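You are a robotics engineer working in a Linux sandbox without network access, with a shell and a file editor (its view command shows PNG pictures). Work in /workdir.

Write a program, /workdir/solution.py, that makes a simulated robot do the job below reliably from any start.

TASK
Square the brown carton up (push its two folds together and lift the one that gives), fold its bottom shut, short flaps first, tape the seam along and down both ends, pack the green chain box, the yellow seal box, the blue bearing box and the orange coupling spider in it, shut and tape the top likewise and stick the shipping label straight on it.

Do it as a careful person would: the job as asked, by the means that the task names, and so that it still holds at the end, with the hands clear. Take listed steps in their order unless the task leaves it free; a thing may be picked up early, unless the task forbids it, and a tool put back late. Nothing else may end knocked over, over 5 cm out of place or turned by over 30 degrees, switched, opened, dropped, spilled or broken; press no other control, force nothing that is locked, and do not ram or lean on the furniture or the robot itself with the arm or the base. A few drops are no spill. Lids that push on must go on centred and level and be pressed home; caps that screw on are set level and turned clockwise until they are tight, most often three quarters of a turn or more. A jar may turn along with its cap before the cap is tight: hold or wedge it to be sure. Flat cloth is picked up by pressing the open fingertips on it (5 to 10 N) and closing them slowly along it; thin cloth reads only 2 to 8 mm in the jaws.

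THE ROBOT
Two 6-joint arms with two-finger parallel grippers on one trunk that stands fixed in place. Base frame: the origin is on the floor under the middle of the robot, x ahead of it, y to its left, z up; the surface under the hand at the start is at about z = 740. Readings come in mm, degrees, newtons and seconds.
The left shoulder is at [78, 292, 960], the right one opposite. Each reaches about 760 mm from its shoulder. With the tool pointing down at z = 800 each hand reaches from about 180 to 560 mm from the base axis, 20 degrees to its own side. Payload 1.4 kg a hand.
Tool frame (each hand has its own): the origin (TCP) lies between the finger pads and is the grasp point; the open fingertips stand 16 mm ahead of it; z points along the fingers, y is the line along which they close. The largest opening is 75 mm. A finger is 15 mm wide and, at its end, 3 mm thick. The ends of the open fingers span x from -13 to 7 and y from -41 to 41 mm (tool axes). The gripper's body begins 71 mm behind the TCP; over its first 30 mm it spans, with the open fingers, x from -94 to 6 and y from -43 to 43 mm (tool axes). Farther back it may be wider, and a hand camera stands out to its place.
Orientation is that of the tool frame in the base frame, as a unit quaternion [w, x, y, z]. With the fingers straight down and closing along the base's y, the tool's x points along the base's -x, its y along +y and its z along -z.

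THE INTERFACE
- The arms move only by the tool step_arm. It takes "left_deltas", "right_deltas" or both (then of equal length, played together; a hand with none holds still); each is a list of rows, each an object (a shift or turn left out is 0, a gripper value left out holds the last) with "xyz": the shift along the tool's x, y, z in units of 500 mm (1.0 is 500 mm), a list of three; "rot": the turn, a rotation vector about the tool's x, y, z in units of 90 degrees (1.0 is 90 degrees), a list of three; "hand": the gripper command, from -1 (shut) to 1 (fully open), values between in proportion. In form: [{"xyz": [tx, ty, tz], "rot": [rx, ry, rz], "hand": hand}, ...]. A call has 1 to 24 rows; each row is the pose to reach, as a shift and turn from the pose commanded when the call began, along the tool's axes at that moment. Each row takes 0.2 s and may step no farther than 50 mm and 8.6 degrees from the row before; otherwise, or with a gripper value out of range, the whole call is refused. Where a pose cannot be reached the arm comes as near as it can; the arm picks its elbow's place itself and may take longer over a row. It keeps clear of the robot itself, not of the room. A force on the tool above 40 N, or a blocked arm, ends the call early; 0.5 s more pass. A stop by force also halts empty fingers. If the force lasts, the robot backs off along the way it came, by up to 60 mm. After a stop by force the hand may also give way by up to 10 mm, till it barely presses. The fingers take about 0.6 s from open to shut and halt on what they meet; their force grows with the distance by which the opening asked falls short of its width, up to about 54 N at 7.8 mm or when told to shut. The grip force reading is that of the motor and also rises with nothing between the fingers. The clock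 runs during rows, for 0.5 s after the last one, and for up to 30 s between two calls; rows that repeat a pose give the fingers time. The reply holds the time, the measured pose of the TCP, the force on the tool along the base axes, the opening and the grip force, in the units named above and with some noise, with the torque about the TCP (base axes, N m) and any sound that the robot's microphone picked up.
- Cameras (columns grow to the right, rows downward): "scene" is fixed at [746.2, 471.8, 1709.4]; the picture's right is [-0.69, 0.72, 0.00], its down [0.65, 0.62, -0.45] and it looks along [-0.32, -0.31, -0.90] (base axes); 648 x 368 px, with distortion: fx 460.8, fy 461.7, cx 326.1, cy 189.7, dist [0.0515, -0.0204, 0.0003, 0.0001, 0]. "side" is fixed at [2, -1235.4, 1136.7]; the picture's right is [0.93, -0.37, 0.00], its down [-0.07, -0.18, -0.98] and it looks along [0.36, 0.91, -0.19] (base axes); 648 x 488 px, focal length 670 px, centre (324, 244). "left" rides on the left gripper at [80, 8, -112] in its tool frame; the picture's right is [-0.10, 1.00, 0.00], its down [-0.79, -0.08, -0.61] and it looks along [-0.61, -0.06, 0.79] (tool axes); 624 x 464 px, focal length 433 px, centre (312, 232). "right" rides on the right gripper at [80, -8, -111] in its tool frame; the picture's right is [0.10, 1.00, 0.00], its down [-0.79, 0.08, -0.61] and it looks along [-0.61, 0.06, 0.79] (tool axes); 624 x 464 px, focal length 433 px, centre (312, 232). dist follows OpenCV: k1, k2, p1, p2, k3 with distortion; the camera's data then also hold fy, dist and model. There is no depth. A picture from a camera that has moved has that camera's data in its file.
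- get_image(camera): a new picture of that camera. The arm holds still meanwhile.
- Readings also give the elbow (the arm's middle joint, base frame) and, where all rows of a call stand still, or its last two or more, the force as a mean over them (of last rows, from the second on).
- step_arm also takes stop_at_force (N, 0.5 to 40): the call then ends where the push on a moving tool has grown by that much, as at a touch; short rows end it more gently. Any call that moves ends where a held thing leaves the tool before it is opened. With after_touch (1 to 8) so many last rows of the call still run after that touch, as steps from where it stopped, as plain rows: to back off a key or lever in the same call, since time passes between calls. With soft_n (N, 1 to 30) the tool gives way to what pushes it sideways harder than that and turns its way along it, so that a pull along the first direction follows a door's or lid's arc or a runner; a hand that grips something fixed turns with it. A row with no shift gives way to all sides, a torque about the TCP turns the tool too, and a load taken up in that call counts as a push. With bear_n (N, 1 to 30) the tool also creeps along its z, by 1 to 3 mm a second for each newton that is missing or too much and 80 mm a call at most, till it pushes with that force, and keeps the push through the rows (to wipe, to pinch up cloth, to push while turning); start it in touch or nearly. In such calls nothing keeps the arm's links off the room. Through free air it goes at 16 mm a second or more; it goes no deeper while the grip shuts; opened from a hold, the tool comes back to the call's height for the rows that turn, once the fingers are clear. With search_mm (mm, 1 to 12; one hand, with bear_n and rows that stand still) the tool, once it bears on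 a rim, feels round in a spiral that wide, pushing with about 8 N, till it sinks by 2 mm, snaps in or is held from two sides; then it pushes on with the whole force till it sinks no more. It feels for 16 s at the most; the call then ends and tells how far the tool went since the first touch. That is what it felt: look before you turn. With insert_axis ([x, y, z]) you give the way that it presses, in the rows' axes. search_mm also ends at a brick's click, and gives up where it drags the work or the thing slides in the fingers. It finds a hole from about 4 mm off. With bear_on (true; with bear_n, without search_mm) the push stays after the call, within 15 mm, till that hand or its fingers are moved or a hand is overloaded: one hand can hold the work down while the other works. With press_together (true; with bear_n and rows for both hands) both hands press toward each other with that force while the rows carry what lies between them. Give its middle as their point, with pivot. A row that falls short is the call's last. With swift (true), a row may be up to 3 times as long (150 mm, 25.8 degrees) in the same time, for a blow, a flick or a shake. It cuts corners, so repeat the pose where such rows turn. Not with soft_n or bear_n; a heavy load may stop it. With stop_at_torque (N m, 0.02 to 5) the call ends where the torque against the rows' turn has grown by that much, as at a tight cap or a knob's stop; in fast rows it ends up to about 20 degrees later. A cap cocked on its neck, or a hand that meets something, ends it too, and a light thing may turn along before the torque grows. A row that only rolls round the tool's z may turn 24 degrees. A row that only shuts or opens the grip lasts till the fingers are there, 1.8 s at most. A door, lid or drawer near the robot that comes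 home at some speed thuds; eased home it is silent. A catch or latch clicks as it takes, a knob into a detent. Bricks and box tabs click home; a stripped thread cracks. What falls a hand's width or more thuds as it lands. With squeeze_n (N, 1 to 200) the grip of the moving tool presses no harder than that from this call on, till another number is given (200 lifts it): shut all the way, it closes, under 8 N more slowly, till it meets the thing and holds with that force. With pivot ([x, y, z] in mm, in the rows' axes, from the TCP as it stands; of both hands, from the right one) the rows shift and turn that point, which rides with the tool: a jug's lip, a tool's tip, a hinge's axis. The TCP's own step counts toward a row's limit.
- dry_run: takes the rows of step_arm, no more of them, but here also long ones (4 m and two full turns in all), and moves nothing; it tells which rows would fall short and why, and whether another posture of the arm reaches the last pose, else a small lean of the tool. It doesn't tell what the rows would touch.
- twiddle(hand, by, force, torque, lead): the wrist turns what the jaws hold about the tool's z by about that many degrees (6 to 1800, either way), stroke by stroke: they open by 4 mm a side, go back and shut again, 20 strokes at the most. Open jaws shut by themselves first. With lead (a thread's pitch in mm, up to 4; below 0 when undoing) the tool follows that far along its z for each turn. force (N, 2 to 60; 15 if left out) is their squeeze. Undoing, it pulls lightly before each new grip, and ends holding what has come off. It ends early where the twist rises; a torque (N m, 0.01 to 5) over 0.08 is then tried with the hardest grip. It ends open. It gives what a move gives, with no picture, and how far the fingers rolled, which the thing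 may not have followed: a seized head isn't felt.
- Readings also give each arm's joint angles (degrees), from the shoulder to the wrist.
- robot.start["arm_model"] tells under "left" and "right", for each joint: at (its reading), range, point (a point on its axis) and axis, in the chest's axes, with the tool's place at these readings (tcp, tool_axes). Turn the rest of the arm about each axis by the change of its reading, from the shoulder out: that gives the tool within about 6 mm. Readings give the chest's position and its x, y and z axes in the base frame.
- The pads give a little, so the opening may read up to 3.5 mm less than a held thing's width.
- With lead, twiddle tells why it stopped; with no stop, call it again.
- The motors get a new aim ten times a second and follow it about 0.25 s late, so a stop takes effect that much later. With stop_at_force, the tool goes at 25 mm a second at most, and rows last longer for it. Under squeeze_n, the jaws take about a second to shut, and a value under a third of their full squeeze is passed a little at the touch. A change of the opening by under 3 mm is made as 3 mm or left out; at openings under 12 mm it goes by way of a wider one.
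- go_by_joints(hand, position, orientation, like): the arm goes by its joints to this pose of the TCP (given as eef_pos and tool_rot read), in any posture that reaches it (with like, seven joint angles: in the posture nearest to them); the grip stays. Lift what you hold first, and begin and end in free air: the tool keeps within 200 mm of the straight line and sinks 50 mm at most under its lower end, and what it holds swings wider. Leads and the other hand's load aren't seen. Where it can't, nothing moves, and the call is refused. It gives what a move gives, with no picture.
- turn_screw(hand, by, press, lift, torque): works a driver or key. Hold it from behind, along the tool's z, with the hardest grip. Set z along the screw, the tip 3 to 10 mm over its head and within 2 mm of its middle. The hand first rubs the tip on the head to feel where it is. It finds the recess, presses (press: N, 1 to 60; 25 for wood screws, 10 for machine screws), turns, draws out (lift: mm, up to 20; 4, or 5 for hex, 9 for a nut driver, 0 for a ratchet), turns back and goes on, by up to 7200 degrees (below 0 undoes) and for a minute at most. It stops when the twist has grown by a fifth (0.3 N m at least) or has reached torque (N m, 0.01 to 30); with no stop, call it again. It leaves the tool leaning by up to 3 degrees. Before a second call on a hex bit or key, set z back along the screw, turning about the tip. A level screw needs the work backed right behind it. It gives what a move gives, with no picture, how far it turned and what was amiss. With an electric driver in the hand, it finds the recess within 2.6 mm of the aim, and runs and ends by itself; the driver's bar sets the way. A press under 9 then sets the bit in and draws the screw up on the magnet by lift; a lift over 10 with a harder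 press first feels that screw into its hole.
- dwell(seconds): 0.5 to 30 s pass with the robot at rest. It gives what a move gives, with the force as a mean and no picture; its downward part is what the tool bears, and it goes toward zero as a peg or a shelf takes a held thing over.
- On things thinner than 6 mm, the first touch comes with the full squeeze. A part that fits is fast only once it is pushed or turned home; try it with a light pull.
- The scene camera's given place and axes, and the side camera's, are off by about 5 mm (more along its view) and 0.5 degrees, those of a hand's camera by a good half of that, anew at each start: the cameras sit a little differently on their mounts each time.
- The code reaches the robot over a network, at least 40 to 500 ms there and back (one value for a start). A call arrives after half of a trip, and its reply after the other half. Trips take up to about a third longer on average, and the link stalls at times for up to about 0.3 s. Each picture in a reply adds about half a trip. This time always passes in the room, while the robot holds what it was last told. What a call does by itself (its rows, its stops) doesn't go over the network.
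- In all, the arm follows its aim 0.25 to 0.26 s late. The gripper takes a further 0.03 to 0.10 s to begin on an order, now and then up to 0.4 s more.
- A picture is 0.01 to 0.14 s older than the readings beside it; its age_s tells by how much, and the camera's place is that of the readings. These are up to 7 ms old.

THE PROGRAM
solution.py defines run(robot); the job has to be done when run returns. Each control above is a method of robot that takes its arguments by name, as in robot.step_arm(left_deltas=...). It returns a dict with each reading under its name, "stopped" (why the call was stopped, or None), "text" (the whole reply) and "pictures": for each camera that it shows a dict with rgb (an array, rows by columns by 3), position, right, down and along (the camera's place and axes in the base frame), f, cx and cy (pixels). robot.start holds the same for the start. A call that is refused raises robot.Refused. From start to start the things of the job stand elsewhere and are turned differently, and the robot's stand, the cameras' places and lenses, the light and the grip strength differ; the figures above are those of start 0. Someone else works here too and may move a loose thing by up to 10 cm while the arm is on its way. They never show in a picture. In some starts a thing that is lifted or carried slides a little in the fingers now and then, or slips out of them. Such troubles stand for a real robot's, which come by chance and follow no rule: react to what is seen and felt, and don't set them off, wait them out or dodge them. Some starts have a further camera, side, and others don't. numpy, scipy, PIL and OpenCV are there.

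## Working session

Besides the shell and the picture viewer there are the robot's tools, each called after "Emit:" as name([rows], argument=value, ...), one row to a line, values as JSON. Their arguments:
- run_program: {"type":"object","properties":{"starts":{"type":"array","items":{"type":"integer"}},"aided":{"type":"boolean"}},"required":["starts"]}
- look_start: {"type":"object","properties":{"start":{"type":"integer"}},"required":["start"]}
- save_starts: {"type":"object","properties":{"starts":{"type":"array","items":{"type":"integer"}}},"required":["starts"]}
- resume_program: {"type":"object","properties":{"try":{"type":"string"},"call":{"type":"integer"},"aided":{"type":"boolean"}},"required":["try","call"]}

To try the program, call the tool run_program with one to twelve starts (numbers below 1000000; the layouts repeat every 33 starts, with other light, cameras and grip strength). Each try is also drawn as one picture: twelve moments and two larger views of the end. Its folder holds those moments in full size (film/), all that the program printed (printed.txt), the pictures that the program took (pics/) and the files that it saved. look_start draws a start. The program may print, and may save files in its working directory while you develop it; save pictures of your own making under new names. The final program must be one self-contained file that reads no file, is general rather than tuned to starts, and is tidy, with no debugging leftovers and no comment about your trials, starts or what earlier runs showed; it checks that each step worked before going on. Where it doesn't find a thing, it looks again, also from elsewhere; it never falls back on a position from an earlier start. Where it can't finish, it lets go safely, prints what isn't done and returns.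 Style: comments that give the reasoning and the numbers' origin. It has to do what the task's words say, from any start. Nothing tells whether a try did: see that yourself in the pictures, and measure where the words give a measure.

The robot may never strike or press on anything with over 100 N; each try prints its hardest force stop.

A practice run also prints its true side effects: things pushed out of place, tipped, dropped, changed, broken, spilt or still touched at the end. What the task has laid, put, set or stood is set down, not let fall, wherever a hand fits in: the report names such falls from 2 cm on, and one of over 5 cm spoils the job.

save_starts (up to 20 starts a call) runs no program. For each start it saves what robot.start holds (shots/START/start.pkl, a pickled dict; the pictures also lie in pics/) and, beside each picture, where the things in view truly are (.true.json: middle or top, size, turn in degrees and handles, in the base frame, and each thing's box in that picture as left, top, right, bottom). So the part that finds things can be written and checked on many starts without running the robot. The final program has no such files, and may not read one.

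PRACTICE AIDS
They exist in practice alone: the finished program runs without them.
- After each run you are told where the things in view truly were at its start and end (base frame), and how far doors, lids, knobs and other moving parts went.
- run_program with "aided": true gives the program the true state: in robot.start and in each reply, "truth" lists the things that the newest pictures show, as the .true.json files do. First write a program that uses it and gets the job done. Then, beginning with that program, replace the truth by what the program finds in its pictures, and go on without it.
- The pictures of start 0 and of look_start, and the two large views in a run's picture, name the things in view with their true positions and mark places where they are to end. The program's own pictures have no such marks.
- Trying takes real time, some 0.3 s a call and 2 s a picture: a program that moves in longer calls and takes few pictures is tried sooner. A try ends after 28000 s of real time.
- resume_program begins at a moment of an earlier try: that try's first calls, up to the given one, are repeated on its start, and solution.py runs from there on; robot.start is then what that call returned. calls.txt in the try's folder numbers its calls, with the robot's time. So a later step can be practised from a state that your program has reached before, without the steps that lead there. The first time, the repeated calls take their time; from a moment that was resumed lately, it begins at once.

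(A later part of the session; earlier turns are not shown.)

```bash
cd /workdir && cat src/d_eyes.py src/e_things.py
```

```text
# ------------------------------------------------------------------ pictures

WIDTH, HEIGHT, FOCAL = 624, 464, 433.0
CENTRE = vec(311.5, 231.5)
# What the left hand's own open fingers and body hide in its picture; the right hand's is the mirror image.
OWN_HAND = [[(195, 183), (208, 200), (206, 440), (0, 464), (10, 380), (150, 235)],
            [(424, 163), (416, 175), (440, 372), (624, 372), (624, 330), (520, 245)],
            [(318, 380), (624, 365), (624, 464), (206, 464), (206, 440), (318, 432)]]


def open_view(arm):
    hidden = np.zeros((HEIGHT, WIDTH), np.uint8)
    for corners in OWN_HAND:
        cv2.fillPoly(hidden, [np.int32(corners)], 1)
    return cv2.dilate(hidden, np.ones((25, 25), np.uint8))[:, ::arm.side] == 0


def project(camera, points):
    """Pixels and depths of points for one camera or a stack of cameras."""
    place, axes = camera
    v = (points - place[..., None, :]) @ axes
    return CENTRE + FOCAL * v[..., :2] / np.maximum(v[..., 2:], 1), v[..., 2]


def lookup(mask, pixels):
    """A mask's values at pixels; False outside the picture."""
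    u, v = np.round(np.moveaxis(pixels, -1, 0)).astype(int)
    inside = (u >= 0) & (u < WIDTH) & (v >= 0) & (v < HEIGHT)
    return inside & mask[np.clip(v, 0, HEIGHT - 1), np.clip(u, 0, WIDTH - 1)]


def behind_balls(eye, points, centres, radii):
    """Which points are hidden from the eye (or eyes) by any of the balls."""
    sight = points - eye[..., None, :]
    to_ball = centres - eye[..., None, :]
    along = unit(sight) @ np.swapaxes(to_ball, -1, -2)
    miss = (to_ball ** 2).sum(-1)[..., None, :] - along ** 2
    return ((miss < radii ** 2) & (along > 0) & (along < norm(sight)[..., None])).any(-1)


class Shot:
    """A hand camera's picture with the joint readings at which it was taken."""

    def __init__(self, arm, reading, rgb, hiding):
        self.arm, self.reading, self.rgb, self.hiding = arm, reading, rgb, hiding
        self.clear = open_view(arm)
        self.wobble = np.zeros(6)
        # Logarithms make edges equally strong in light and shade; differences of them give the hue.
        r, g, b = np.moveaxis(np.log(cv2.GaussianBlur(np.float32(rgb), (0, 0), 0.8) + 10), -1, 0)
        self.tones = np.dstack([(r + 2 * g + b) / 4, 2.5 * (r - g), 2 * (g - b)])
        self.soft = cv2.GaussianBlur(self.tones, (0, 0), 1.5)

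    @property
    def camera(self):
        return self.arm.camera(self.reading + self.arm.offset, self.arm.mount + self.wobble)

    @property
    def hues(self):
        """Tones against the bench top's, which takes the camera's colour cast out."""
        return self.tones - self.arm.bench_tone

    def shows(self, points, camera):
        return lookup(self.clear, project(camera, points)[0]) & ~behind_balls(camera[0], points, *self.hiding)

    def sample(self, image, pixels):
        flat = np.float32(pixels).reshape(len(pixels), -1, 2)
        values = cv2.remap(image, flat, None, cv2.INTER_LINEAR, borderMode=cv2.BORDER_REPLICATE)
        return values.reshape(*pixels.shape[:-1], -1)


def rays(camera, pixels):
    return unit(np.concatenate([(pixels - CENTRE) / FOCAL, np.ones((*pixels.shape[:-1], 1))], -1)) @ camera[1].T


class Blocks:
    """A thing's shape as blocks, each given as (middle, axes, half sizes)."""

    def __init__(self, blocks):
        self.middle, self.axes, self.half = (np.array(part, float) for part in zip(*blocks))

    def place(self, index, local):
        return self.middle[index] + np.einsum('nij,nj->ni', self.axes[index], local * self.half[index])

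    def cast(self, eye, directions):
        """For each ray the block that it meets first (-1: none), the distance and the face's normal."""
        origin = np.einsum('bij,bi->bj', self.axes, eye - self.middle)
        way = np.einsum('bij,ni->nbj', self.axes, directions) + 1e-9
        near = (-np.sign(way) * self.half - origin) / way
        far = (np.sign(way) * self.half - origin) / way
        depth = np.where((near.max(-1) < far.min(-1)) & (near.max(-1) > 0), near.max(-1), np.inf)
        first, n = depth.argmin(1), np.arange(len(directions))
        face = near[n, first].argmax(-1)
        normal = -self.axes[first, :, face] * np.sign(way[n, first, face])[:, None]
        return np.where(np.isfinite(depth[n, first]), first, -1), depth[n, first], normal

    def edges(self, shot, camera, spacing):
        """Points on the edges that the shot should show: block, place in it, and the outward normal in the picture."""
        index, local, along = [], [], []
        for b, half in enumerate(self.half):
            eye = (camera[0] - self.middle[b]) @ self.axes[b]
            for k, i, j in ((0, 1, 2), (1, 2, 0), (2, 0, 1)):
                count = int(2 * half[k] / spacing)
                for si, sj in ((1, 1), (1, -1), (-1, 1), (-1, -1)):
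                    faces = int(si * eye[i] > half[i]) + int(sj * eye[j] > half[j])
                    # A board's narrow side hardly differs from its face, so only its outline counts.
                    if count and (faces == 1 or faces == 2 and half.min() > 5):
                        points = np.zeros((count, 3))
                        points[:, k], points[:, i], points[:, j] = (np.arange(count) * 2 + 1) / count - 1, si, sj
                        index += [b] * count
                        local += list(points)
                        along += [self.axes[b, :, k]] * count
        index, local = np.array(index), np.array(local)
        points = self.place(index, local)
        pixels = project(camera, points)[0]
        normal = unit(project(camera, points + along)[0] - pixels + 1e-9) @ vec([0, 1], [-1, 0])
        normal *= np.sign(((pixels - project(camera, self.middle[index])[0]) * normal).sum(1) + 1e-9)[:, None]
        inner, outer = (self.cast(camera[0], rays(camera, pixels + s * normal)) for s in (-0.7, 2.5))
        distinct = (outer[0] < 0) | (outer[1] > norm(points - camera[0]) + 12) | ((inner[2] * outer[2]).sum(1) < 0.7)
        unhidden = (inner[1] > norm(points - camera[0]) - 8) & (outer[1] > norm(points - camera[0]) - 8)
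        keep = distinct & unhidden & shot.shows(points, camera)
        return index[keep], local[keep], normal[keep]


def find_edges(shot, pixels, normals, reach):
    """The strongest edge within `reach` pixels along each normal: its offset and its strength."""
    steps = np.arange(-reach - 1, reach + 2)
    sideways = normals @ vec([0, 1], [-1, 0])
    grid = (pixels[:, None, None] + steps[:, None, None] * normals[:, None, None]
            + vec(-2, 0, 2)[:, None] * sideways[:, None, None])
    profile = shot.sample(shot.tones, grid).mean(2)
    slope = norm(profile[:, 2:] - profile[:, :-2]) * lookup(shot.clear, grid[:, 1:-1, 1])
    peak = np.zeros_like(slope)
    peak[:, 1:-1] = slope[:, 1:-1] * (slope[:, 1:-1] >= np.maximum(slope[:, 2:], slope[:, :-2]))
    best = (np.sqrt(np.minimum(peak, 0.5)) * np.exp(-0.5 * (steps[1:-1] / reach) ** 2)).argmax(1).clip(1, 2 * reach - 1)
    before, at, after = (slope[np.arange(len(best)), best + k] for k in (-1, 0, 1))
    fraction = np.clip((after - before) / (2 * np.maximum(2 * at - before - after, 1e-6)), -0.5, 0.5)
    return best - reach + fraction, peak[np.arange(len(best)), best]


def fit(shots, thing, unknowns, reaches=(12, 8, 5, 3, 3), spacing=7.0, keep=True):
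    """Adjust the unknowns till the thing's edges lie on those in the shots.

    Each unknown is (array, spread): the array is changed in place, and held to its first value with that
    spread. Returns the share of the expected edge points that were found within 1.5 pixels."""
    slots = [(array, k) for array, spread in unknowns for k in np.flatnonzero(np.broadcast_to(spread, array.shape))]
    spreads = np.concatenate([np.broadcast_to(spread, array.shape).ravel() for array, spread in unknowns])
    spreads = spreads[spreads > 0]
    prior = vec(*(array[k] for array, k in slots))

    def misses(values):
        for (array, k), value in zip(slots, values):
            array[k] = value
        blocks = Blocks(thing.blocks())
        return np.concatenate([(project(shot.camera, blocks.place(index, local))[0] * normal).sum(1) - target
                               for shot, index, local, normal, target in matches])

    values = prior.copy()
    for reach in reaches:
        blocks, matches, strength = Blocks(thing.blocks()), [], []
        for shot in shots:
            camera = shot.camera
            index, local, normal = blocks.edges(shot, camera, spacing)
            if len(index):
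                pixels = project(camera, blocks.place(index, local))[0]
                offset, found = find_edges(shot, pixels, normal, reach)
                matches.append((shot, index, local, normal, (pixels * normal).sum(1) + offset))
                strength.append(found)
        if not matches:
            return 0.0
        # Grain alone gives slopes of about 0.03. Points along one edge err together, so each counts a quarter.
        trust = 0.25 * np.clip((np.concatenate(strength) - 0.03) / 0.1, 0, 1)
        miss = misses(values)
        slopes = np.column_stack([misses(values + step) - miss for step in np.eye(len(values)) * 0.01]) / 0.01
        change = np.zeros(len(values))
        for scale in np.geomspace(reach, max(1, reach / 4), 8):
            weight = trust / (1 + ((miss + slopes @ change) / scale) ** 2) ** 2
            change = -np.linalg.solve(slopes.T @ (slopes * weight[:, None]) + np.diag(spreads ** -2.0),
                                      slopes.T @ (weight * miss) + (values - prior) / spreads ** 2)
        values = values + change
        miss = misses(values)
    if not keep:
        misses(prior)
    return np.mean((np.abs(miss) < 1.5) & (trust > 0.05))


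def contrast(shots, thing, shifts, spacing):
    """For each shift of a thing the sum of the contrasts across its edges in the shots, and the number of points."""
    blocks, total, count = Blocks(thing.blocks()), np.zeros(len(shifts)), 0
    for shot in shots:
        index, local, normal = blocks.edges(shot, shot.camera, spacing)
        if len(index):
            pixels = project(shot.camera, (blocks.place(index, local) + shifts[:, None]).reshape(-1, 3))[0]
            pixels = pixels.reshape(len(shifts), -1, 2)
            step = norm(shot.sample(shot.soft, pixels + 2.5 * normal) - shot.sample(shot.soft, pixels - 2.5 * normal))
            total += (np.sqrt(np.minimum(step, 0.8)) * lookup(shot.clear, pixels)).sum(1)
            count += len(index)
    return total, count


def search(shots, thing, span, yaws, step=3.0, spacing=9.0):
    """Try shifts of up to `span` mm and these turns on a thing; leave it where its edges meet the most contrast."""
    pose = thing.pose
    steps = np.arange(-span, span + 1, step)
    shifts = np.stack(np.meshgrid(steps, steps, [0]), -1).reshape(-1, 3)
    first, best = pose.copy(), (-1, pose.copy())
    for yaw in yaws:
        pose[2] = first[2] + yaw
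        total, count = contrast(shots, thing, shifts, spacing)
        if total.max() / (count + 10) > best[0]:
            best = total.max() / (count + 10), np.r_[first[:2] + shifts[total.argmax(), :2], pose[2:]]
    pose[:] = best[1]
    return best[0]


def sweep(shots, thing, angles, k, values):
    """Try these values for one of a thing's angles and leave it at the best; an edge on plain card counts against."""
    scores = []
    for angles[k] in values:
        total, count = contrast(shots, thing, np.zeros((1, 3)), 7.0)
        scores.append(total[0] - 0.3 * count)
    angles[k] = values[np.argmax(scores)]


def viewpoints(rig, arm, points, distance, lowest=50, side=None, count=30000):
    """Postures from which the hand's camera sees the points, and which of them each one shows."""
    random, middle = rig.random, points.mean(0)
    up = random.uniform(lowest, min(90, lowest + 50), count)
    round_ = random.uniform(-180, 180, count) if side is None else random.normal(side, 15, count)
    back = np.column_stack([cos(up) * cos(round_), cos(up) * sin(round_), sin(up)])
    right = unit(np.cross(back, random.normal(size=(count, 3))))
    # The free part of the picture is its upper half, so the camera aims 12 degrees under the middle.
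    axes = np.stack([right, np.cross(right, back), -back], -1) @ turn(X * -12)
    place, own_axes = arm.camera(arm.q)
    p, R = arm.pose
    tool = axes @ own_axes.T @ R
    eye = middle + back * random.uniform(*distance, (count, 1))
    q, spare = arm.ik(eye - tool @ (R.T @ (place - p)), tool)
    q = q[spare > 8][:500]
    q = q[rig.clearance(arm, q, 75) > 30]
    cameras = arm.camera(q)
    other = rig.other(arm)
    return q, lookup(open_view(arm), project(cameras, points)[0]) & ~behind_balls(cameras[0], points, *other.balls(other.q))


def snap(rig, arm):
    other = rig.other(arm)
    rgb = rig.robot.get_image(camera=arm.name)['pictures'][arm.name]['rgb']
    return Shot(arm, arm.reading, rgb, other.balls(other.q))


def look(rig, arm, points, distance=(300, 480), lowest=50, side=None, facing=None):
    """A picture of the points from a posture that shows most of them and is not far away."""
    for widen in (0, 60, 150):
        q, seen = viewpoints(rig, arm, points, (distance[0], distance[1] + widen), lowest - widen / 6, side)
        if facing is not None:
            seen = seen * np.minimum(unit(arm.camera(q)[0] - points.mean(0)) @ facing * 2, 1)[:, None]
        for best in np.argsort(np.abs(q - arm.q).max(1) / 600 - seen.mean(1))[:3]:
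            if rig.route(arm, q[best], 75) is not None:
                rig.go(arm, q[best], 75)
                return snap(rig, arm)
    raise Trouble(f'the {arm.name} camera finds no view')


def patch(middle, half, yaw=0.0, count=5):
    """A level grid of points."""
    steps = np.linspace(-1, 1, count)
    return vec(*(middle + a * half[0] * heading(yaw) + b * half[1] * heading(yaw + 90) for a in steps for b in steps))


class Plan:
    """A level grid on which pictures are laid together, as if seen from straight above."""

    def __init__(self, low, high, cell):
        self.low, self.cell = vec(*low), cell
        self.xy = np.stack(np.meshgrid(*(np.arange(a, b, cell) for a, b in zip(low, high)), indexing='ij'), -1)

    def lay(self, shots, z, colour):
        """For each shot and cell: 1 where that colour is seen at height z, 0 where another is, NaN if unseen."""
        points = np.dstack([self.xy, np.full(self.xy.shape[:2], z)])
        layers = []
        for shot in shots:
            camera = shot.camera
            pixels = project(camera, points.reshape(-1, 3))[0].reshape(self.xy.shape)
            seen = lookup(shot.clear, pixels)
            seen[seen] = ~behind_balls(camera[0], points[seen], *shot.hiding)
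            layers.append(np.where(seen, colour(*np.moveaxis(shot.sample(shot.hues, pixels), -1, 0)), np.nan))
        return np.array(layers)

    def share(self, shots, z, colour):
        layers = self.lay(shots, z, colour)
        return np.nansum(layers, 0) / np.maximum(np.isfinite(layers).sum(0), 1)

    def match(self, parts, yaws, size, allowed=True):
        """The place and turn at which outlines fit best. Each part is (share map, test of points in the thing's
        axes); the score is the share inside the outline less that in a band round it, at best 1."""
        steps = np.arange(-int(size / self.cell), int(size / self.cell) + 1) * self.cell
        grid = np.stack(np.meshgrid(steps, steps, indexing='ij'), -1)
        best = (-1, None)
        for yaw in yaws:
            score = 0
            for share, outline in parts:
                inside = np.uint8(outline(*np.moveaxis(grid @ turn(Z * yaw)[:2, :2], -1, 0)))
                band = cv2.dilate(inside, np.ones((9, 9), np.uint8)) - inside
                kernel = np.float32(inside / inside.sum() - band / band.sum())
                score = score + cv2.filter2D(np.float32(share), -1, kernel, borderType=cv2.BORDER_CONSTANT) / len(parts)
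            score = score * allowed
            if score.max() > best[0]:
                best = (score.max(), np.append(self.xy[np.unravel_index(score.argmax(), score.shape)], yaw))
        return best
# -------------------------------------------------------------------- things

# The carton as measured in pictures: inside sizes, board, hinge heights above its middle, flaps.
LONG, SHORT, BOARD = 210.0, 150.0, 3.4
HINGE = {LONG: 50.5, SHORT: 46.5}
FLAP, SLOT = 74.5, 3.5


def carton_blocks(middle, axes, opened, flaps):
    """Walls and flaps of a carton. Its x runs along the long walls and its z through the tube; `opened` is the
    angle between its walls, and `flaps` holds the angles of the four flaps at +z, then of those at -z."""
    corners = [s * LONG / 2 * X + t * SHORT / 2 * heading(opened) for s, t in ((-1, -1), (1, -1), (1, 1), (-1, 1))]
    walls, leaves = [], [[], []]
    for k, length in enumerate((LONG, SHORT, LONG, SHORT)):
        a, b = corners[k], corners[(k + 1) % 4]
        along = (b - a) / length
        out = vec(along[1], -along[0], 0)
        centre = (a + b) / 2 + out * BOARD / 2
        walls.append((centre, vec(along, out, Z).T, (length / 2, BOARD / 2, HINGE[length])))
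        for end, up in enumerate((Z, -Z)):
            angle = flaps[4 * end + k]
            way, face = cos(angle) * up - sin(angle) * out, cos(angle) * out + sin(angle) * up
            leaves[end].append((centre + up * HINGE[length] + way * FLAP / 2, vec(along, face, way).T,
                                (length / 2 - SLOT, BOARD / 2, FLAP / 2)))
    return [(middle + axes @ c, axes @ R, half) for c, R, half in walls + leaves[0] + leaves[1]]


class Carton:
    """The carton at pose (x, y, yaw). `attitude` holds its axes at yaw 0; its z points to its bottom flaps.
    It starts flat, with its walls 2 degrees apart, as the folds do not shut quite."""

    name = 'carton'

    def __init__(self, pose, attitude=vec(X, Z, -Y).T, opened=2.0, flaps=(0,) * 8):
        self.pose, self.attitude, self.opened, self.flaps = vec(*pose), attitude, vec(opened), vec(*flaps)

    def moved(self, pose):
        return Carton(pose, self.attitude, self.opened[0], self.flaps)

    @property
    def axes(self):
        return turn(Z * self.pose[2]) @ self.attitude

    def blocks(self):
        blocks = carton_blocks(vec(*self.pose[:2], 0), self.axes, self.opened[0], self.flaps)
        rise = TABLE - min(middle[2] - np.abs(axes[2]) @ half for middle, axes, half in blocks)
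        return [(middle + Z * rise, axes, half) for middle, axes, half in blocks]

    @property
    def middle(self):
        return np.mean([wall[0] for wall in self.blocks()[:4]], 0)

    def corners(self):
        signs = vec(*((a, b, c) for a in (-1, 1) for b in (-1, 1) for c in (-1, 1)))
        return np.concatenate([middle + signs * half @ axes.T for middle, axes, half in self.blocks()])

    def boxes(self):
        local = self.corners() @ self.axes
        return [Box(self.axes @ (local.max(0) + local.min(0)) / 2, np.ptp(local, axis=0) / 2, self.axes)]

    def points(self):
        return self.corners()[::3]

    def wall(self, towards):
        """The wall that faces most nearly that way: its number, its middle and its outward normal."""
        walls = self.blocks()[:4]
        k = int(np.argmax([axes[:, 1] @ towards for _, axes, _ in walls]))
        return k, walls[k][0], walls[k][1][:, 1]

    def flap(self, towards):
        """That wall's upper flap on the standing carton: its number, its hinge's middle and the way inward."""
        k, middle, out = self.wall(towards)
        return k + 4 * (self.axes[2, 2] < 0), middle + Z * HINGE[(LONG, SHORT)[k % 2]], -out

    def lengthwise(self, near):
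        """The heading of its length, of the two the one nearer to `near`."""
        return near + wrap(bearing(self.axes[:, 0]) - near, 180)


def rectangle(length, width, x=0.0, y=0.0):
    return lambda u, v: (np.abs(u - x) < length / 2) & (np.abs(v - y) < width / 2)


# Colours as tests on (lightness, redness, yellowness) against the bench top; limits from pictures in many lights.
COLOURS = {
    'brown': lambda light, red, yellow: (np.abs(red) < 0.3) & (yellow > -0.3) & (yellow < 0.45),
    'card': lambda light, red, yellow: (np.abs(red + 0.05) < 0.25) & (yellow > 0.09) & (yellow < 0.45),
    'green': lambda light, red, yellow: (red < -0.9) & (yellow > -0.4),
    'yellow': lambda light, red, yellow: (yellow > 0.5) & (red < 0.1),
    'blue': lambda light, red, yellow: (red < -0.8) & (yellow < -0.75),
    'orange': lambda light, red, yellow: (red > 0.35) & (yellow > 0.2),
    'red': lambda light, red, yellow: (red > 0.6) & (yellow < 0.15),
    'white': lambda light, red, yellow: (light > 0.1) & (red < -0.25) & (red > -0.9) & (yellow < -0.1),
    'dark': lambda light, red, yellow: (light < -0.1) & (red < -0.35) & (red > -1.1) & (yellow < -0.25),
}

# The goods: colour, length, width, height.
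GOODS = {'green chain box': ('green', 100, 50, 24), 'yellow seal box': ('yellow', 88, 48, 30),
         'blue bearing box': ('blue', 55, 55, 20), 'orange coupling spider': ('orange', 54, 52, 18)}
LABEL_LENGTH, LABEL_WIDTH, LABEL_HEIGHT = 114.0, 76.0, 75.0
# The tape gun's x runs along its handle toward the roller, from the roll's middle; it lies on its steel plate.
HANDLE_Y, HANDLE_HEIGHT = -26.0, 28.0
ROLLER, ROLLER_RADIUS, GUN_WEIGHT = vec(108, -60, 29), 12.0, 4.1


def disc(radius):
    return lambda u, v: np.hypot(u, v) < radius


class Kind:
    """What a loose thing looks like.

    parts: its blocks as (x, y, turn, length, width, foot, top); marks: its coloured patches as (colour, height,
    outline); period: the turn after which it looks the same; bulk: boxes round it as (x, y, length, width, top);
    width and squeeze: how thick it is where it is gripped, and how hard."""

    def __init__(self, parts, marks, period, bulk, width=0, squeeze=0):
        self.parts, self.marks, self.period, self.bulk = parts, marks, period, bulk
        self.width, self.squeeze = width, squeeze


def good_kind(colour, length, width, height):
    bulk = [(0, 0, length, width, height)]
    if colour == 'orange':
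        legs = [(0, 0, angle, length, 10.2, 0, height) for angle in (0, 60, 120)]
        return Kind(legs, [(colour, height - 4, disc(24))], 60, bulk, 48, 10)
    return Kind([(0, 0, 0, length, width, 0, height)], [(colour, height - 4, rectangle(length, width))],
                90 if length == width else 180, bulk, width, 12)


KINDS = {name: good_kind(*good) for name, good in GOODS.items()}
KINDS['tape gun'] = Kind(
    [(-122, HANDLE_Y, 0, 125, 18, 12, 44)] + [(0, 0, angle, 108, 19, 5, 52) for angle in range(0, 180, 20)]
    + [(*ROLLER[:2], angle, 23, 7.6, 5, 53) for angle in range(0, 180, 36)],
    [('red', 38, rectangle(125, 24, -122, HANDLE_Y)), ('red', 52, disc(37))], 360,
    [(-122, HANDLE_Y, 126, 22, 45), (-8, 0, 128, 110, 58), (75, -45, 94, 60, 54)], 23, 200)
# The feeder's origin is its label's middle, and its x runs from the label's free end to the stuck one.
KINDS['label feeder'] = Kind(
    [(27, 0, 0, 108, 116, 0, 74), (-31, 0, 0, 8, 98, 71, 74), (0, 0, 0, LABEL_LENGTH, LABEL_WIDTH, 74.8, 75.2)],
    [('white', 75, rectangle(LABEL_LENGTH, LABEL_WIDTH)),
     ('dark', 74, lambda u, v: rectangle(108, 116, 27)(u, v) & ~rectangle(LABEL_LENGTH, LABEL_WIDTH)(u, v))], 360,
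    [(12, 0, 138, 116, 76)])
LID = 2 * HINGE[LONG] + BOARD
KINDS['label'] = Kind([(0, 0, 0, LABEL_LENGTH, LABEL_WIDTH, LID, LID + 0.4)],
                      [('white', LID, rectangle(LABEL_LENGTH, LABEL_WIDTH))], 180, [(0, 0, LABEL_LENGTH, LABEL_WIDTH, LID)])


class Thing:
    """A loose thing on the bench, at pose (x, y, yaw); `home` is the pose from which it was first taken."""

    def __init__(self, name):
        self.name, self.pose, self.home = name, vec(0, 0, 0), None

    @property
    def kind(self):
        return KINDS[self.name]

    @property
    def axes(self):
        return turn(Z * self.pose[2])

    def point(self, x=0.0, y=0.0, z=0.0):
        return vec(*self.pose[:2], TABLE) + self.axes @ vec(x, y, z)

    def blocks(self):
        return [(self.point(x, y, (foot + top) / 2), turn(Z * (self.pose[2] + angle)),
                 (length / 2, width / 2, (top - foot) / 2)) for x, y, angle, length, width, foot, top in self.kind.parts]

    def boxes(self):
        return [Box(self.point(x, y, top / 2), (length / 2, width / 2, top / 2), self.axes)
                for x, y, length, width, top in self.kind.bulk]

    def points(self):
        """Points spread over its top, for a camera to aim at."""
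        return np.concatenate([patch(box.middle + Z * box.half[2], box.half, self.pose[2], 3) for box in self.boxes()])

    def spot(self, shots, plan, allowed):
        """Take the pose at which its colours fit best; returns the score."""
        swing = self.kind.period / 2
        marks = [(plan.share(shots, TABLE + height, COLOURS[colour]), outline)
                 for colour, height, outline in self.kind.marks]
        size = max(norm(vec(abs(x) + length / 2, abs(y) + width / 2)) for x, y, length, width, _ in self.kind.bulk)
        score, pose = plan.match(marks, self.pose[2] + np.arange(-swing, swing, 6), size + 5 * plan.cell, allowed)
        self.pose[:] = pose
        return score

    def pin(self, shots):
        """Refine the pose on the edges in the shots; returns the share of edges found."""
        swing = 30 if self.kind.period < 180 else 12
        search(shots, self, 27.5, np.arange(-swing, swing + 1, 3), 2.5, 6.0)
        return fit(shots, self, [(self.pose, vec(5, 5, 4))], (8, 5, 3, 3), 4.0)
```

```bash
cd /workdir && cat src/f_survey.py src/g_handle.py
```

```text
# -------------------------------------------------------------------- survey

BENCH = Plan((130, -720), (900, 720), 5.0)
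WOBBLE = vec(1, 1, 1, 0.2, 0.2, 0.2)    # what a calibrated camera still errs from picture to picture
# The two fingertips' outlines in the left hand's picture, in pixels from the middle of each tip.
TIP_OUTLINES = vec([(-42.7, 53), (-4.5, 0.2), (4.7, 1), (12.5, 26), (13.3, 69)],
                   [(-1.5, 70), (-6.3, 27.8), (-4.2, 1.3), (4.5, -0.2), (46, 47.8)])


def overview(rig, arm):
    """Four pictures that cover an arm's half of the bench."""
    rig.go(rig.other(arm), REST, 75)
    shots = [look(rig, arm, patch(vec(x, y * arm.side, TABLE), (160, 190)), (400, 520), 45)
             for x, y in ((330, 450), (620, 450), (620, 120), (330, 120))]
    # The bench top is the commonest brown; the carton is yellower, hence a lower percentile there.
    tones = np.concatenate([shot.tones[shot.clear] for shot in shots])
    brown = tones[(np.abs(tones[:, 1:] - 0.62) < 0.32).all(1)]
    arm.bench_tone = vec(*(np.percentile(brown[:, k], share) for k, share in enumerate((50, 50, 40))))
    return shots


def measure_mount(arm, shots):
    """Where the camera sits on its hand, from where the open fingertips appear."""
    p, R = arm.pose
    tips = p + vec((6, -39 * arm.side, 16), (6, 39 * arm.side, 16)) @ R.T

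    def pixels(shift):
        return project(arm.camera(arm.q, np.r_[shift, 0, 0, 0]), tips)[0]

    found = []
    for expected, corners in zip(pixels([0, 0, 0]), TIP_OUTLINES * (arm.side, 1)):
        points = np.concatenate([np.linspace(a, b, 8)[1:-1] for a, b in zip(corners, corners[1:])])
        normals = np.repeat(unit(np.diff(corners, axis=0)) @ vec([0, 1], [-1, 0]), 6, 0)
        places = expected + np.stack(np.meshgrid(*[np.arange(-28, 28.1, 0.5)] * 2), -1).reshape(-1, 1, 2)
        contrast = sum(np.minimum(norm(shot.sample(shot.tones, places + points + normals)
                                       - shot.sample(shot.tones, places + points - normals)), 1).mean(1)
                       for shot in shots)
        found.append(places[contrast.argmax(), 0])
    arm.mount[:3] = least_squares(lambda shift: (pixels(shift) - found).ravel(), np.zeros(3)).x


def spot_flat_carton(shots):
    """Rough place and turn of the flat carton, up to a half turn."""
    card = BENCH.share(shots, TABLE + 8, COLOURS['card'])
    return Carton(BENCH.match([(card, rectangle(LONG + SHORT, 250))], range(-135, 45, 3), 260)[1])


def calibrate(rig, carton):
    """Find both arms' errors from pictures of the flat carton, taken in postures as unlike as can be.
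    Moves `carton` to its place and returns the pictures; None if they do not agree."""
    shots = []
    for arm in rig.arms[::-1]:
        rig.go(rig.other(arm), REST, 75)
        q, seen = viewpoints(rig, arm, patch(carton.middle, (180, 125), carton.pose[2]), (280, 460), 35, count=80000)
        q = q[seen.mean(1) >= min(0.6, np.percentile(seen.mean(1), 70))]
        chosen = [q[0]]
        while len(chosen) < 8:
            chosen.append(q[norm((q[:, None] - chosen) * (1, 1, 1, 1, 1, 0.6)).min(1).argmax()])
        for posture in sorted(chosen, key=lambda posture: posture[5]):
            if rig.route(arm, posture, 75) is not None:
                rig.go(arm, posture, 75)
                shots.append(snap(rig, arm))
        measure_mount(arm, [shot for shot in shots if shot.arm is arm])
    return shots if solve_errors(rig, shots, carton) else None


def solve_errors(rig, shots, carton):
    # Spreads: the joints, the mount and the base err about this much from start to start.
    errors = [unknown for arm in rig.arms for unknown in
              ((arm.offset, vec(0.7, 0.7, 0.7, 2.5, 2.5, 2.5)), (arm.mount, vec(0.5, 0.5, 0.5, 0.3, 0.3, 0.3)),
               (arm.seat, vec(6, 4, 4, 0.4, 0.7, 0)))]
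    fit(shots, carton, errors + [(carton.pose, vec(15, 15, 3))], (45, 35, 25, 16, 10, 6, 4))
    # The slots between the flaps lie off the middle and tell the carton from its half-turned twin.
    shares = [[fit([shot], carton.moved(carton.pose + (0, 0, half)), [(shot.wobble, WOBBLE)], (4, 3), keep=False)
               for shot in shots] for half in (0, 180)]
    carton.pose[2] += 180 * np.mean(shares, 1).argmax()
    return np.percentile(np.max(shares, 0), 15) > 0.55


def bench_edges(shots):
    """The bench top's front, right and left edges: the sharpest steps between brown and not brown."""
    brown = BENCH.share(shots, TABLE, COLOURS['brown'])
    xs, ys = BENCH.xy[:, 0, 0], BENCH.xy[0, :, 1]

    def rise(profile):
        return np.convolve(np.pad(profile, (5, 4), 'edge'), np.repeat([1, -1], 5), 'valid')

    front = xs[np.argmax(rise(brown[:, np.abs(ys) < 450].mean(1)) * (xs < 450))]
    across = rise(brown[(xs > front + 40) & (xs < front + 400)].mean(0))
    return front, ys[np.argmax(across * (ys < -380))], ys[np.argmin(across * (ys > 380))]


def card_boxes(shots):
    """The instruction card, an A3 sheet that leans back by 26 degrees on a stand, from the white strip at its foot."""
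    foot = BENCH.share(shots, TABLE + 2, COLOURS['white']) - BENCH.share(shots, TABLE + 2, COLOURS['brown'])
    _, (x, y, yaw) = BENCH.match([(foot, rectangle(30, 420, 15))], range(-18, 19, 2), 240, BENCH.xy[..., 0] > 500)
    axes, leaning = turn(Z * yaw), turn(Z * yaw) @ turn(Y * 26)
    return [Box(vec(x, y, TABLE) + leaning @ vec(15, 0, 150), (20, 215, 152), leaning),
            Box(vec(x, y, TABLE) + axes @ vec(115, 0, 60), (85, 215, 60), axes)]


class Bench:
    """The bench top's edges, and the spot at which the carton is worked on."""

    def __init__(self, front, right, left):
        self.front, self.right, self.left = front, right, left
        # Nearer than 430 the leaning tape gun would meet the robot; the standing carton needs 120 of bench.
        self.spot = vec(max(430, front + 120), 20, TABLE)

    def bears(self, points, margin):
        x, y = points[..., 0], points[..., 1]
        return (x > self.front + margin) & (x < self.front + 560) & (y > self.right + margin) & (y < self.left - margin)


def vacant(rig, plan, thing, known):
    """The cells of a plan where a thing may be: on the bench, and not in the card or in what is known to be else."""
    points = np.dstack([plan.xy, np.full(plan.xy.shape[:2], TABLE + 5)])
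    boxes = rig.fixtures + [box for other in known if other is not thing for box in other.boxes()]
    return rig.bench.bears(points, 0) & np.all([box.distance(points) > 12 for box in boxes], 0)


def survey(rig):
    """Calibrate the arms and find everything. Till then, the hands keep high and away from the card's place."""
    stand = rig.fixtures
    rig.fixtures = stand + [Box((500, 0, 770), (400, 700, 60)), Box((850, 50, 900), (240, 320, 170))]
    for _ in range(3):
        for arm in rig.arms:
            arm.offset, arm.seat, arm.mount = np.zeros((3, 6))
        shots = overview(rig, rig.left) + overview(rig, rig.right)
        carton = spot_flat_carton(shots)
        more = calibrate(rig, carton)
        if more:
            break
    else:
        raise Trouble('the flat carton was not found')
    rig.bench = Bench(*bench_edges(shots + more))
    rig.fixtures = stand + card_boxes(shots + more)
    # The tape roll is as orange as the spider, so the gun comes first.
    for thing in map(Thing, ('tape gun', 'label feeder', *GOODS)):
        thing.spot(shots + more, BENCH, vacant(rig, BENCH, thing, rig.things))
        rig.things.append(thing)
    rig.things.append(carton)
    rig.gun, rig.feeder, *_, rig.carton = rig.things


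def sight(rig, thing, shot):
    """Find a thing in one picture, within 150 mm of where it was; it keeps its old pose if that fails."""
    before = thing.pose.copy()
    plan = Plan(before[:2] - 300, before[:2] + 300, 3.0)
    near = norm(plan.xy - before[:2]) < 150
    # Only the gun and the card can be taken for something else.
    if thing.spot([shot], plan, near & vacant(rig, plan, thing, [rig.gun])) > 0.2 and thing.pin([shot]) > 0.52:
        return True
    thing.pose[:] = before
    return False


def find(rig, arm, thing):
    """Look for a thing where it was, from farther each time, and then all over the bench."""
    for distance in ((240, 340), (300, 400), (400, 520), None, (260, 400), (400, 520)):
        if distance is None:
            thing.spot(overview(rig, rig.other(arm)) + overview(rig, arm), BENCH, vacant(rig, BENCH, thing, [rig.gun]))
        elif sight(rig, thing, look(rig, arm, thing.points(), distance, 60)):
            return
    raise Trouble(f'the {thing.name} was not found')


# -------------------------------------------------------- moving loose things

class Grasp:
    """The tool's pose in the axes of the thing that it holds."""

    def __init__(self, p, R):
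        self.p, self.R = p, R

    def aim(self, origin, axes, opening=None):
        return Aim(origin + axes @ self.p, axes @ self.R, opening)


def good_grasps(thing, leans=range(-45, 26, 5), rolls=(0, -10, 10), ahead=0):
    """Grasps across a good, with the fingertips 12 mm under its top and `ahead` of its middle."""
    def grasp(towards, R):
        return Grasp(Z * (GOODS[thing.name][3] - 12) + heading(towards) * ahead - R @ FINGERTIP + R @ X * 2, R)

    return [grasp(towards, tool(towards, lean, roll)) for roll in rolls for lean in leans
            for towards in range(0, 360, thing.kind.period)]


def carrying_grasps():
    """Grasps of the gun's handle, as near to its weight as the roll allows, with the camera toward either end."""
    return [Grasp(vec(-88 + min(lean, 0) * 0.8, HANDLE_Y, HANDLE_HEIGHT - 2), tool(towards, lean * cos(towards)))
            for lean in (15, 25, 35, 45, 0, -15, -30) for towards in (180, 0)]


# With the camera toward the roller, the wrist can follow the whole stroke of the tape.
TAPING_GRASP = Grasp(vec(-85, HANDLE_Y, HANDLE_HEIGHT - 2), tool(0, 15))


def gape(thing):
    return min(75, thing.kind.width + 26)


def ease(rig, arm, thing, poses, grasp):
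    """For many poses of a thing: the room (degrees of joint travel or mm, at most 14) that the hand has to take
    it there with this grasp."""
    axes = turn(Z * poses[:, 2:])
    p = np.column_stack([poses[:, :2], np.full(len(poses), TABLE)]) + axes @ grasp.p
    q, spare = arm.ik(np.stack([p, p + 60 * Z]), np.stack([axes @ grasp.R] * 2))
    room = np.minimum(spare.min(0), 14)
    fair = room > 0
    if fair.any():
        gap = rig.clearance(arm, q[:, fair], gape(thing), [thing], REST, low=True).min(0)
        room[fair] = np.minimum(room[fair], gap + 6)
    return room


def usable(rig, arm, thing, grasps):
    """Those grasps that can be made where the thing lies, the easiest and most upright first."""
    rooms = [ease(rig, arm, thing, thing.pose[None], grasp)[0] for grasp in grasps]
    ranks = [room - 4 * grasp.R[2, 2] - 25 * abs(grasp.R[2, 1]) for room, grasp in zip(rooms, grasps)]
    return [grasps[k] for k in np.argsort(ranks)[::-1] if rooms[k] > 1]


def free_poses(rig, thing, keep_off, side):
    """Poses on one side of the bench in which a thing lies safely, clear of the others and of these boxes."""
    bench = rig.bench
    poses = np.stack(np.meshgrid(np.arange(bench.front + 40, 740, 15), side * np.arange(60, 700, 15),
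                                 np.arange(-180, 180, 10 if thing.kind.period == 360 else 15)), -1).reshape(-1, 3)
    poses = poses[bench.bears(poses, 65)]
    outline = np.concatenate([patch(vec(x, y, 10), (length / 2, width / 2), 0, 6)
                              for x, y, length, width, _ in thing.kind.bulk])
    for box, gap in [(box, 14) for box in rig.boxes([thing])] + [(box, 0) for box in keep_off]:
        near = box.distance(np.insert(poses[:, :2], 2, TABLE + 10, 1)) < norm(outline).max() + gap
        points = outline @ np.swapaxes(turn(Z * poses[near, 2:]), 1, 2) + np.insert(poses[near, :2], 2, TABLE, 1)[:, None]
        near[near] = box.distance(points).min(1) < gap
        poses = poses[~near]
    return poses


def plan_move(rig, arm, thing, grasps, keep_off, later):
    """A grasp, and a free pose at which the thing can be set down with it and be taken with one of `later`."""
    poses = free_poses(rig, thing, keep_off, arm.side)
    poses = poses[np.argsort(norm(poses[:, :2] - thing.pose[:2]))]
    best = (4, None, None)
    for batch in np.array_split(poses, len(poses) // 600 + 1) if len(poses) else ():
        again = np.max([ease(rig, arm, thing, batch, grasp) for grasp in later], 0)
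        batch, again = batch[again > 4], again[again > 4]
        for grasp in grasps[:8] if len(batch) else ():
            room = np.minimum(again, ease(rig, arm, thing, batch, grasp))
            if room.max() > best[0] + 1:
                best = room.max(), grasp, batch[room.argmax()]
        if best[0] > 11:
            break
    return best[1:]


def hover(rig, arm, points, R):
    """A picture of points from nearly the posture in which the hand will work there: the arm errs as it will then."""
    for distance in vec(1, 0.85) * (170 + 0.7 * norm(np.ptp(points, axis=0))):
        # Seen 24 degrees off the fingers' line, they are in the upper half of the picture.
        aim = Aim(points.mean(0) - R @ (vec(80, 0, -112) + distance * vec(-sin(24), 0, cos(24))), R, 75)
        spare, gap = rig.room({arm: [aim]})
        if spare > 4 and gap > 15:
            rig.go(arm, aim)
            return snap(rig, arm)
    return look(rig, arm, points, (240, 360), 60)


def still_there(thing, shot):
    """Whether a thing's colour shows where it is to be gripped; it may have been moved while the hand came."""
    (x, y, *_, top), colour = thing.kind.parts[0], COLOURS[thing.kind.marks[0][0]]
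    points = patch(thing.point(x + 25 * (x < 0), y, top), (14, 5), thing.pose[2])
    pixels = project(shot.camera, points)[0]
    pixels = pixels[lookup(shot.clear, pixels)]
    return len(pixels) < 8 or colour(*shot.sample(shot.hues, pixels[None])[0].T).mean() > 0.25


def pick(rig, arm, thing, grasp):
    """Take a thing and lift it. False if it is not where it was, or was missed."""
    before = thing.pose.copy()
    if not sight(rig, thing, hover(rig, arm, thing.points(), thing.axes @ grasp.R)):
        find(rig, arm, thing)
        return False
    thing.pose[2] = before[2] + wrap(thing.pose[2] - before[2], thing.kind.period)
    if norm(thing.pose - before) > 20 or ease(rig, arm, thing, thing.pose[None], grasp)[0] < 0:
        return False
    above, near, at = (grasp.aim(thing.point(z=z), thing.axes, gape(thing)) for z in (60, 22, 0))
    rig.go(arm, above)
    if not still_there(thing, snap(rig, arm)):
        return False
    rig.move({arm: near}, 15)
    rig.settle({arm: near}, 2.0, 2)
    if rig.move({arm: at}, 8) and norm(arm.pose[0] - at.p) < 8:
        rig.grip(arm, 0, squeeze_n=thing.kind.squeeze)
        if abs(arm.opening - thing.kind.width) < 7:
            balls = np.concatenate([patch(box.middle, box.half - box.half[2] / 2, thing.pose[2], 3) for box in thing.boxes()])
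            radii = np.repeat([box.half[2] * 1.2 for box in thing.boxes()], 9)
            arm.held, arm.grasp, arm.load = thing, grasp, np.column_stack([(balls - at.p) @ at.R, radii])
            thing.home = thing.pose.copy() if thing.home is None else thing.home
            rig.shift({arm: 60 * Z}, 15)
            return True
    rig.grip(arm, gape(thing), squeeze_n=200)
    rig.move({arm: above}, 15)
    return False


def put(rig, arm, pose):
    """Set the held thing down at a pose on the bench and lift the hand off it."""
    thing, grasp, origin, axes = arm.held, arm.grasp, vec(*pose[:2], TABLE), turn(Z * pose[2])
    rig.go(arm, grasp.aim(origin + 60 * Z, axes))
    thing.pose[:] = pose
    near = grasp.aim(origin + 14 * Z, axes)
    rig.move({arm: near}, 15)
    rig.settle({arm: near}, 2.5, 2)
    rig.move({arm: grasp.aim(origin - 2 * Z, axes)}, 5, hold=1)
    rig.release(arm)
    rig.grip(arm, gape(thing), squeeze_n=200)
    rig.shift({arm: 65 * Z}, 12)


def draw_near(rig, arm, thing, grasps):
    """Drag a thing that no grasp reaches to where one does, with the shut fingertips pressed on its top."""
    find(rig, arm, thing)
    top = thing.point(z=max(part[-1] for part in thing.kind.parts))
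    drags = vec(*(heading(angle) * length for length in (40, 70, 110) for angle in range(0, 360, 20)))
    gaps = np.min([box.distance(thing.points() - Z * 10 + drags[:, None, None] * vec(0, 0.3, 0.6, 1)[:, None, None])
                   for box in rig.boxes([thing])], (0, 3))
    drags = drags[(gaps.min(1) >= np.minimum(gaps[:, 0] - 1, 8)) & rig.bench.bears(top + drags, 60)]
    rooms = np.max([ease(rig, arm, thing, thing.pose + drags, grasp) for grasp in grasps], 0)
    home = bearing(arm.base - top)
    tools = [tool(home + off, -lean, roll) for off, lean, roll in (
        (0, 15, 0), (0, 30, 0), (0, 40, 0), (0, 48, 0), (70, 20, 55), (-70, 20, -55), (70, 20, 65), (-70, 20, -65))]
    for drag in drags[np.argsort(-rooms, kind='stable')[:12]]:
        for R in tools:
            # The soft wrist trails by some 10 mm while it drags.
            end = top + drag + unit(drag) * 10
            way = [at_tip(top + Z * 30, R, 0), at_tip(top, R, 0, -8 * Z), at_tip(end, R, 0, -8 * Z),
                   at_tip(top + drag, R, 0), at_tip(top + drag + Z * 50, R, 0)]
            if min(rig.room({arm: way}, [thing])) > 3:
                thing.home = thing.pose.copy() if thing.home is None else thing.home
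                rig.go(arm, way[0])
                rig.settle({arm: way[0]}, 2.5, 2)
                rig.move({arm: way[1:]}, 10)
                thing.pose += drag
                return find(rig, arm, thing)
    raise Trouble(f'the {thing.name} is out of reach')


def set_aside(rig, arm, thing, grasps, keep_off, *wishes):
    """Move a thing to a free place from which it can be taken again; each wish is a list of grasps for that."""
    for _ in range(6):
        try:
            fit_ones = usable(rig, arm, thing, grasps)
            if not fit_ones:
                draw_near(rig, arm, thing, grasps[:60])
                continue
            grasp, pose = next((plan for plan in (plan_move(rig, arm, thing, fit_ones, keep_off, later)
                                                  for later in wishes) if plan[0]), (None, None))
            if grasp is None:
                break
            if pick(rig, arm, thing, grasp):
                return put(rig, arm, pose)
        except Slipped:
            recover(rig, arm, thing)
    raise Trouble(f'the {thing.name} could not be moved aside')


def recover(rig, arm, thing):
    """Find a thing that has just left the fingers. They stay shut till they are clear of it."""
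    rig.shift({arm: 60 * Z})
    find(rig, arm, thing)


def in_the_way(thing, boxes):
    return min(box.distance(thing.points() - 5 * Z).min() for box in boxes) < 0
```

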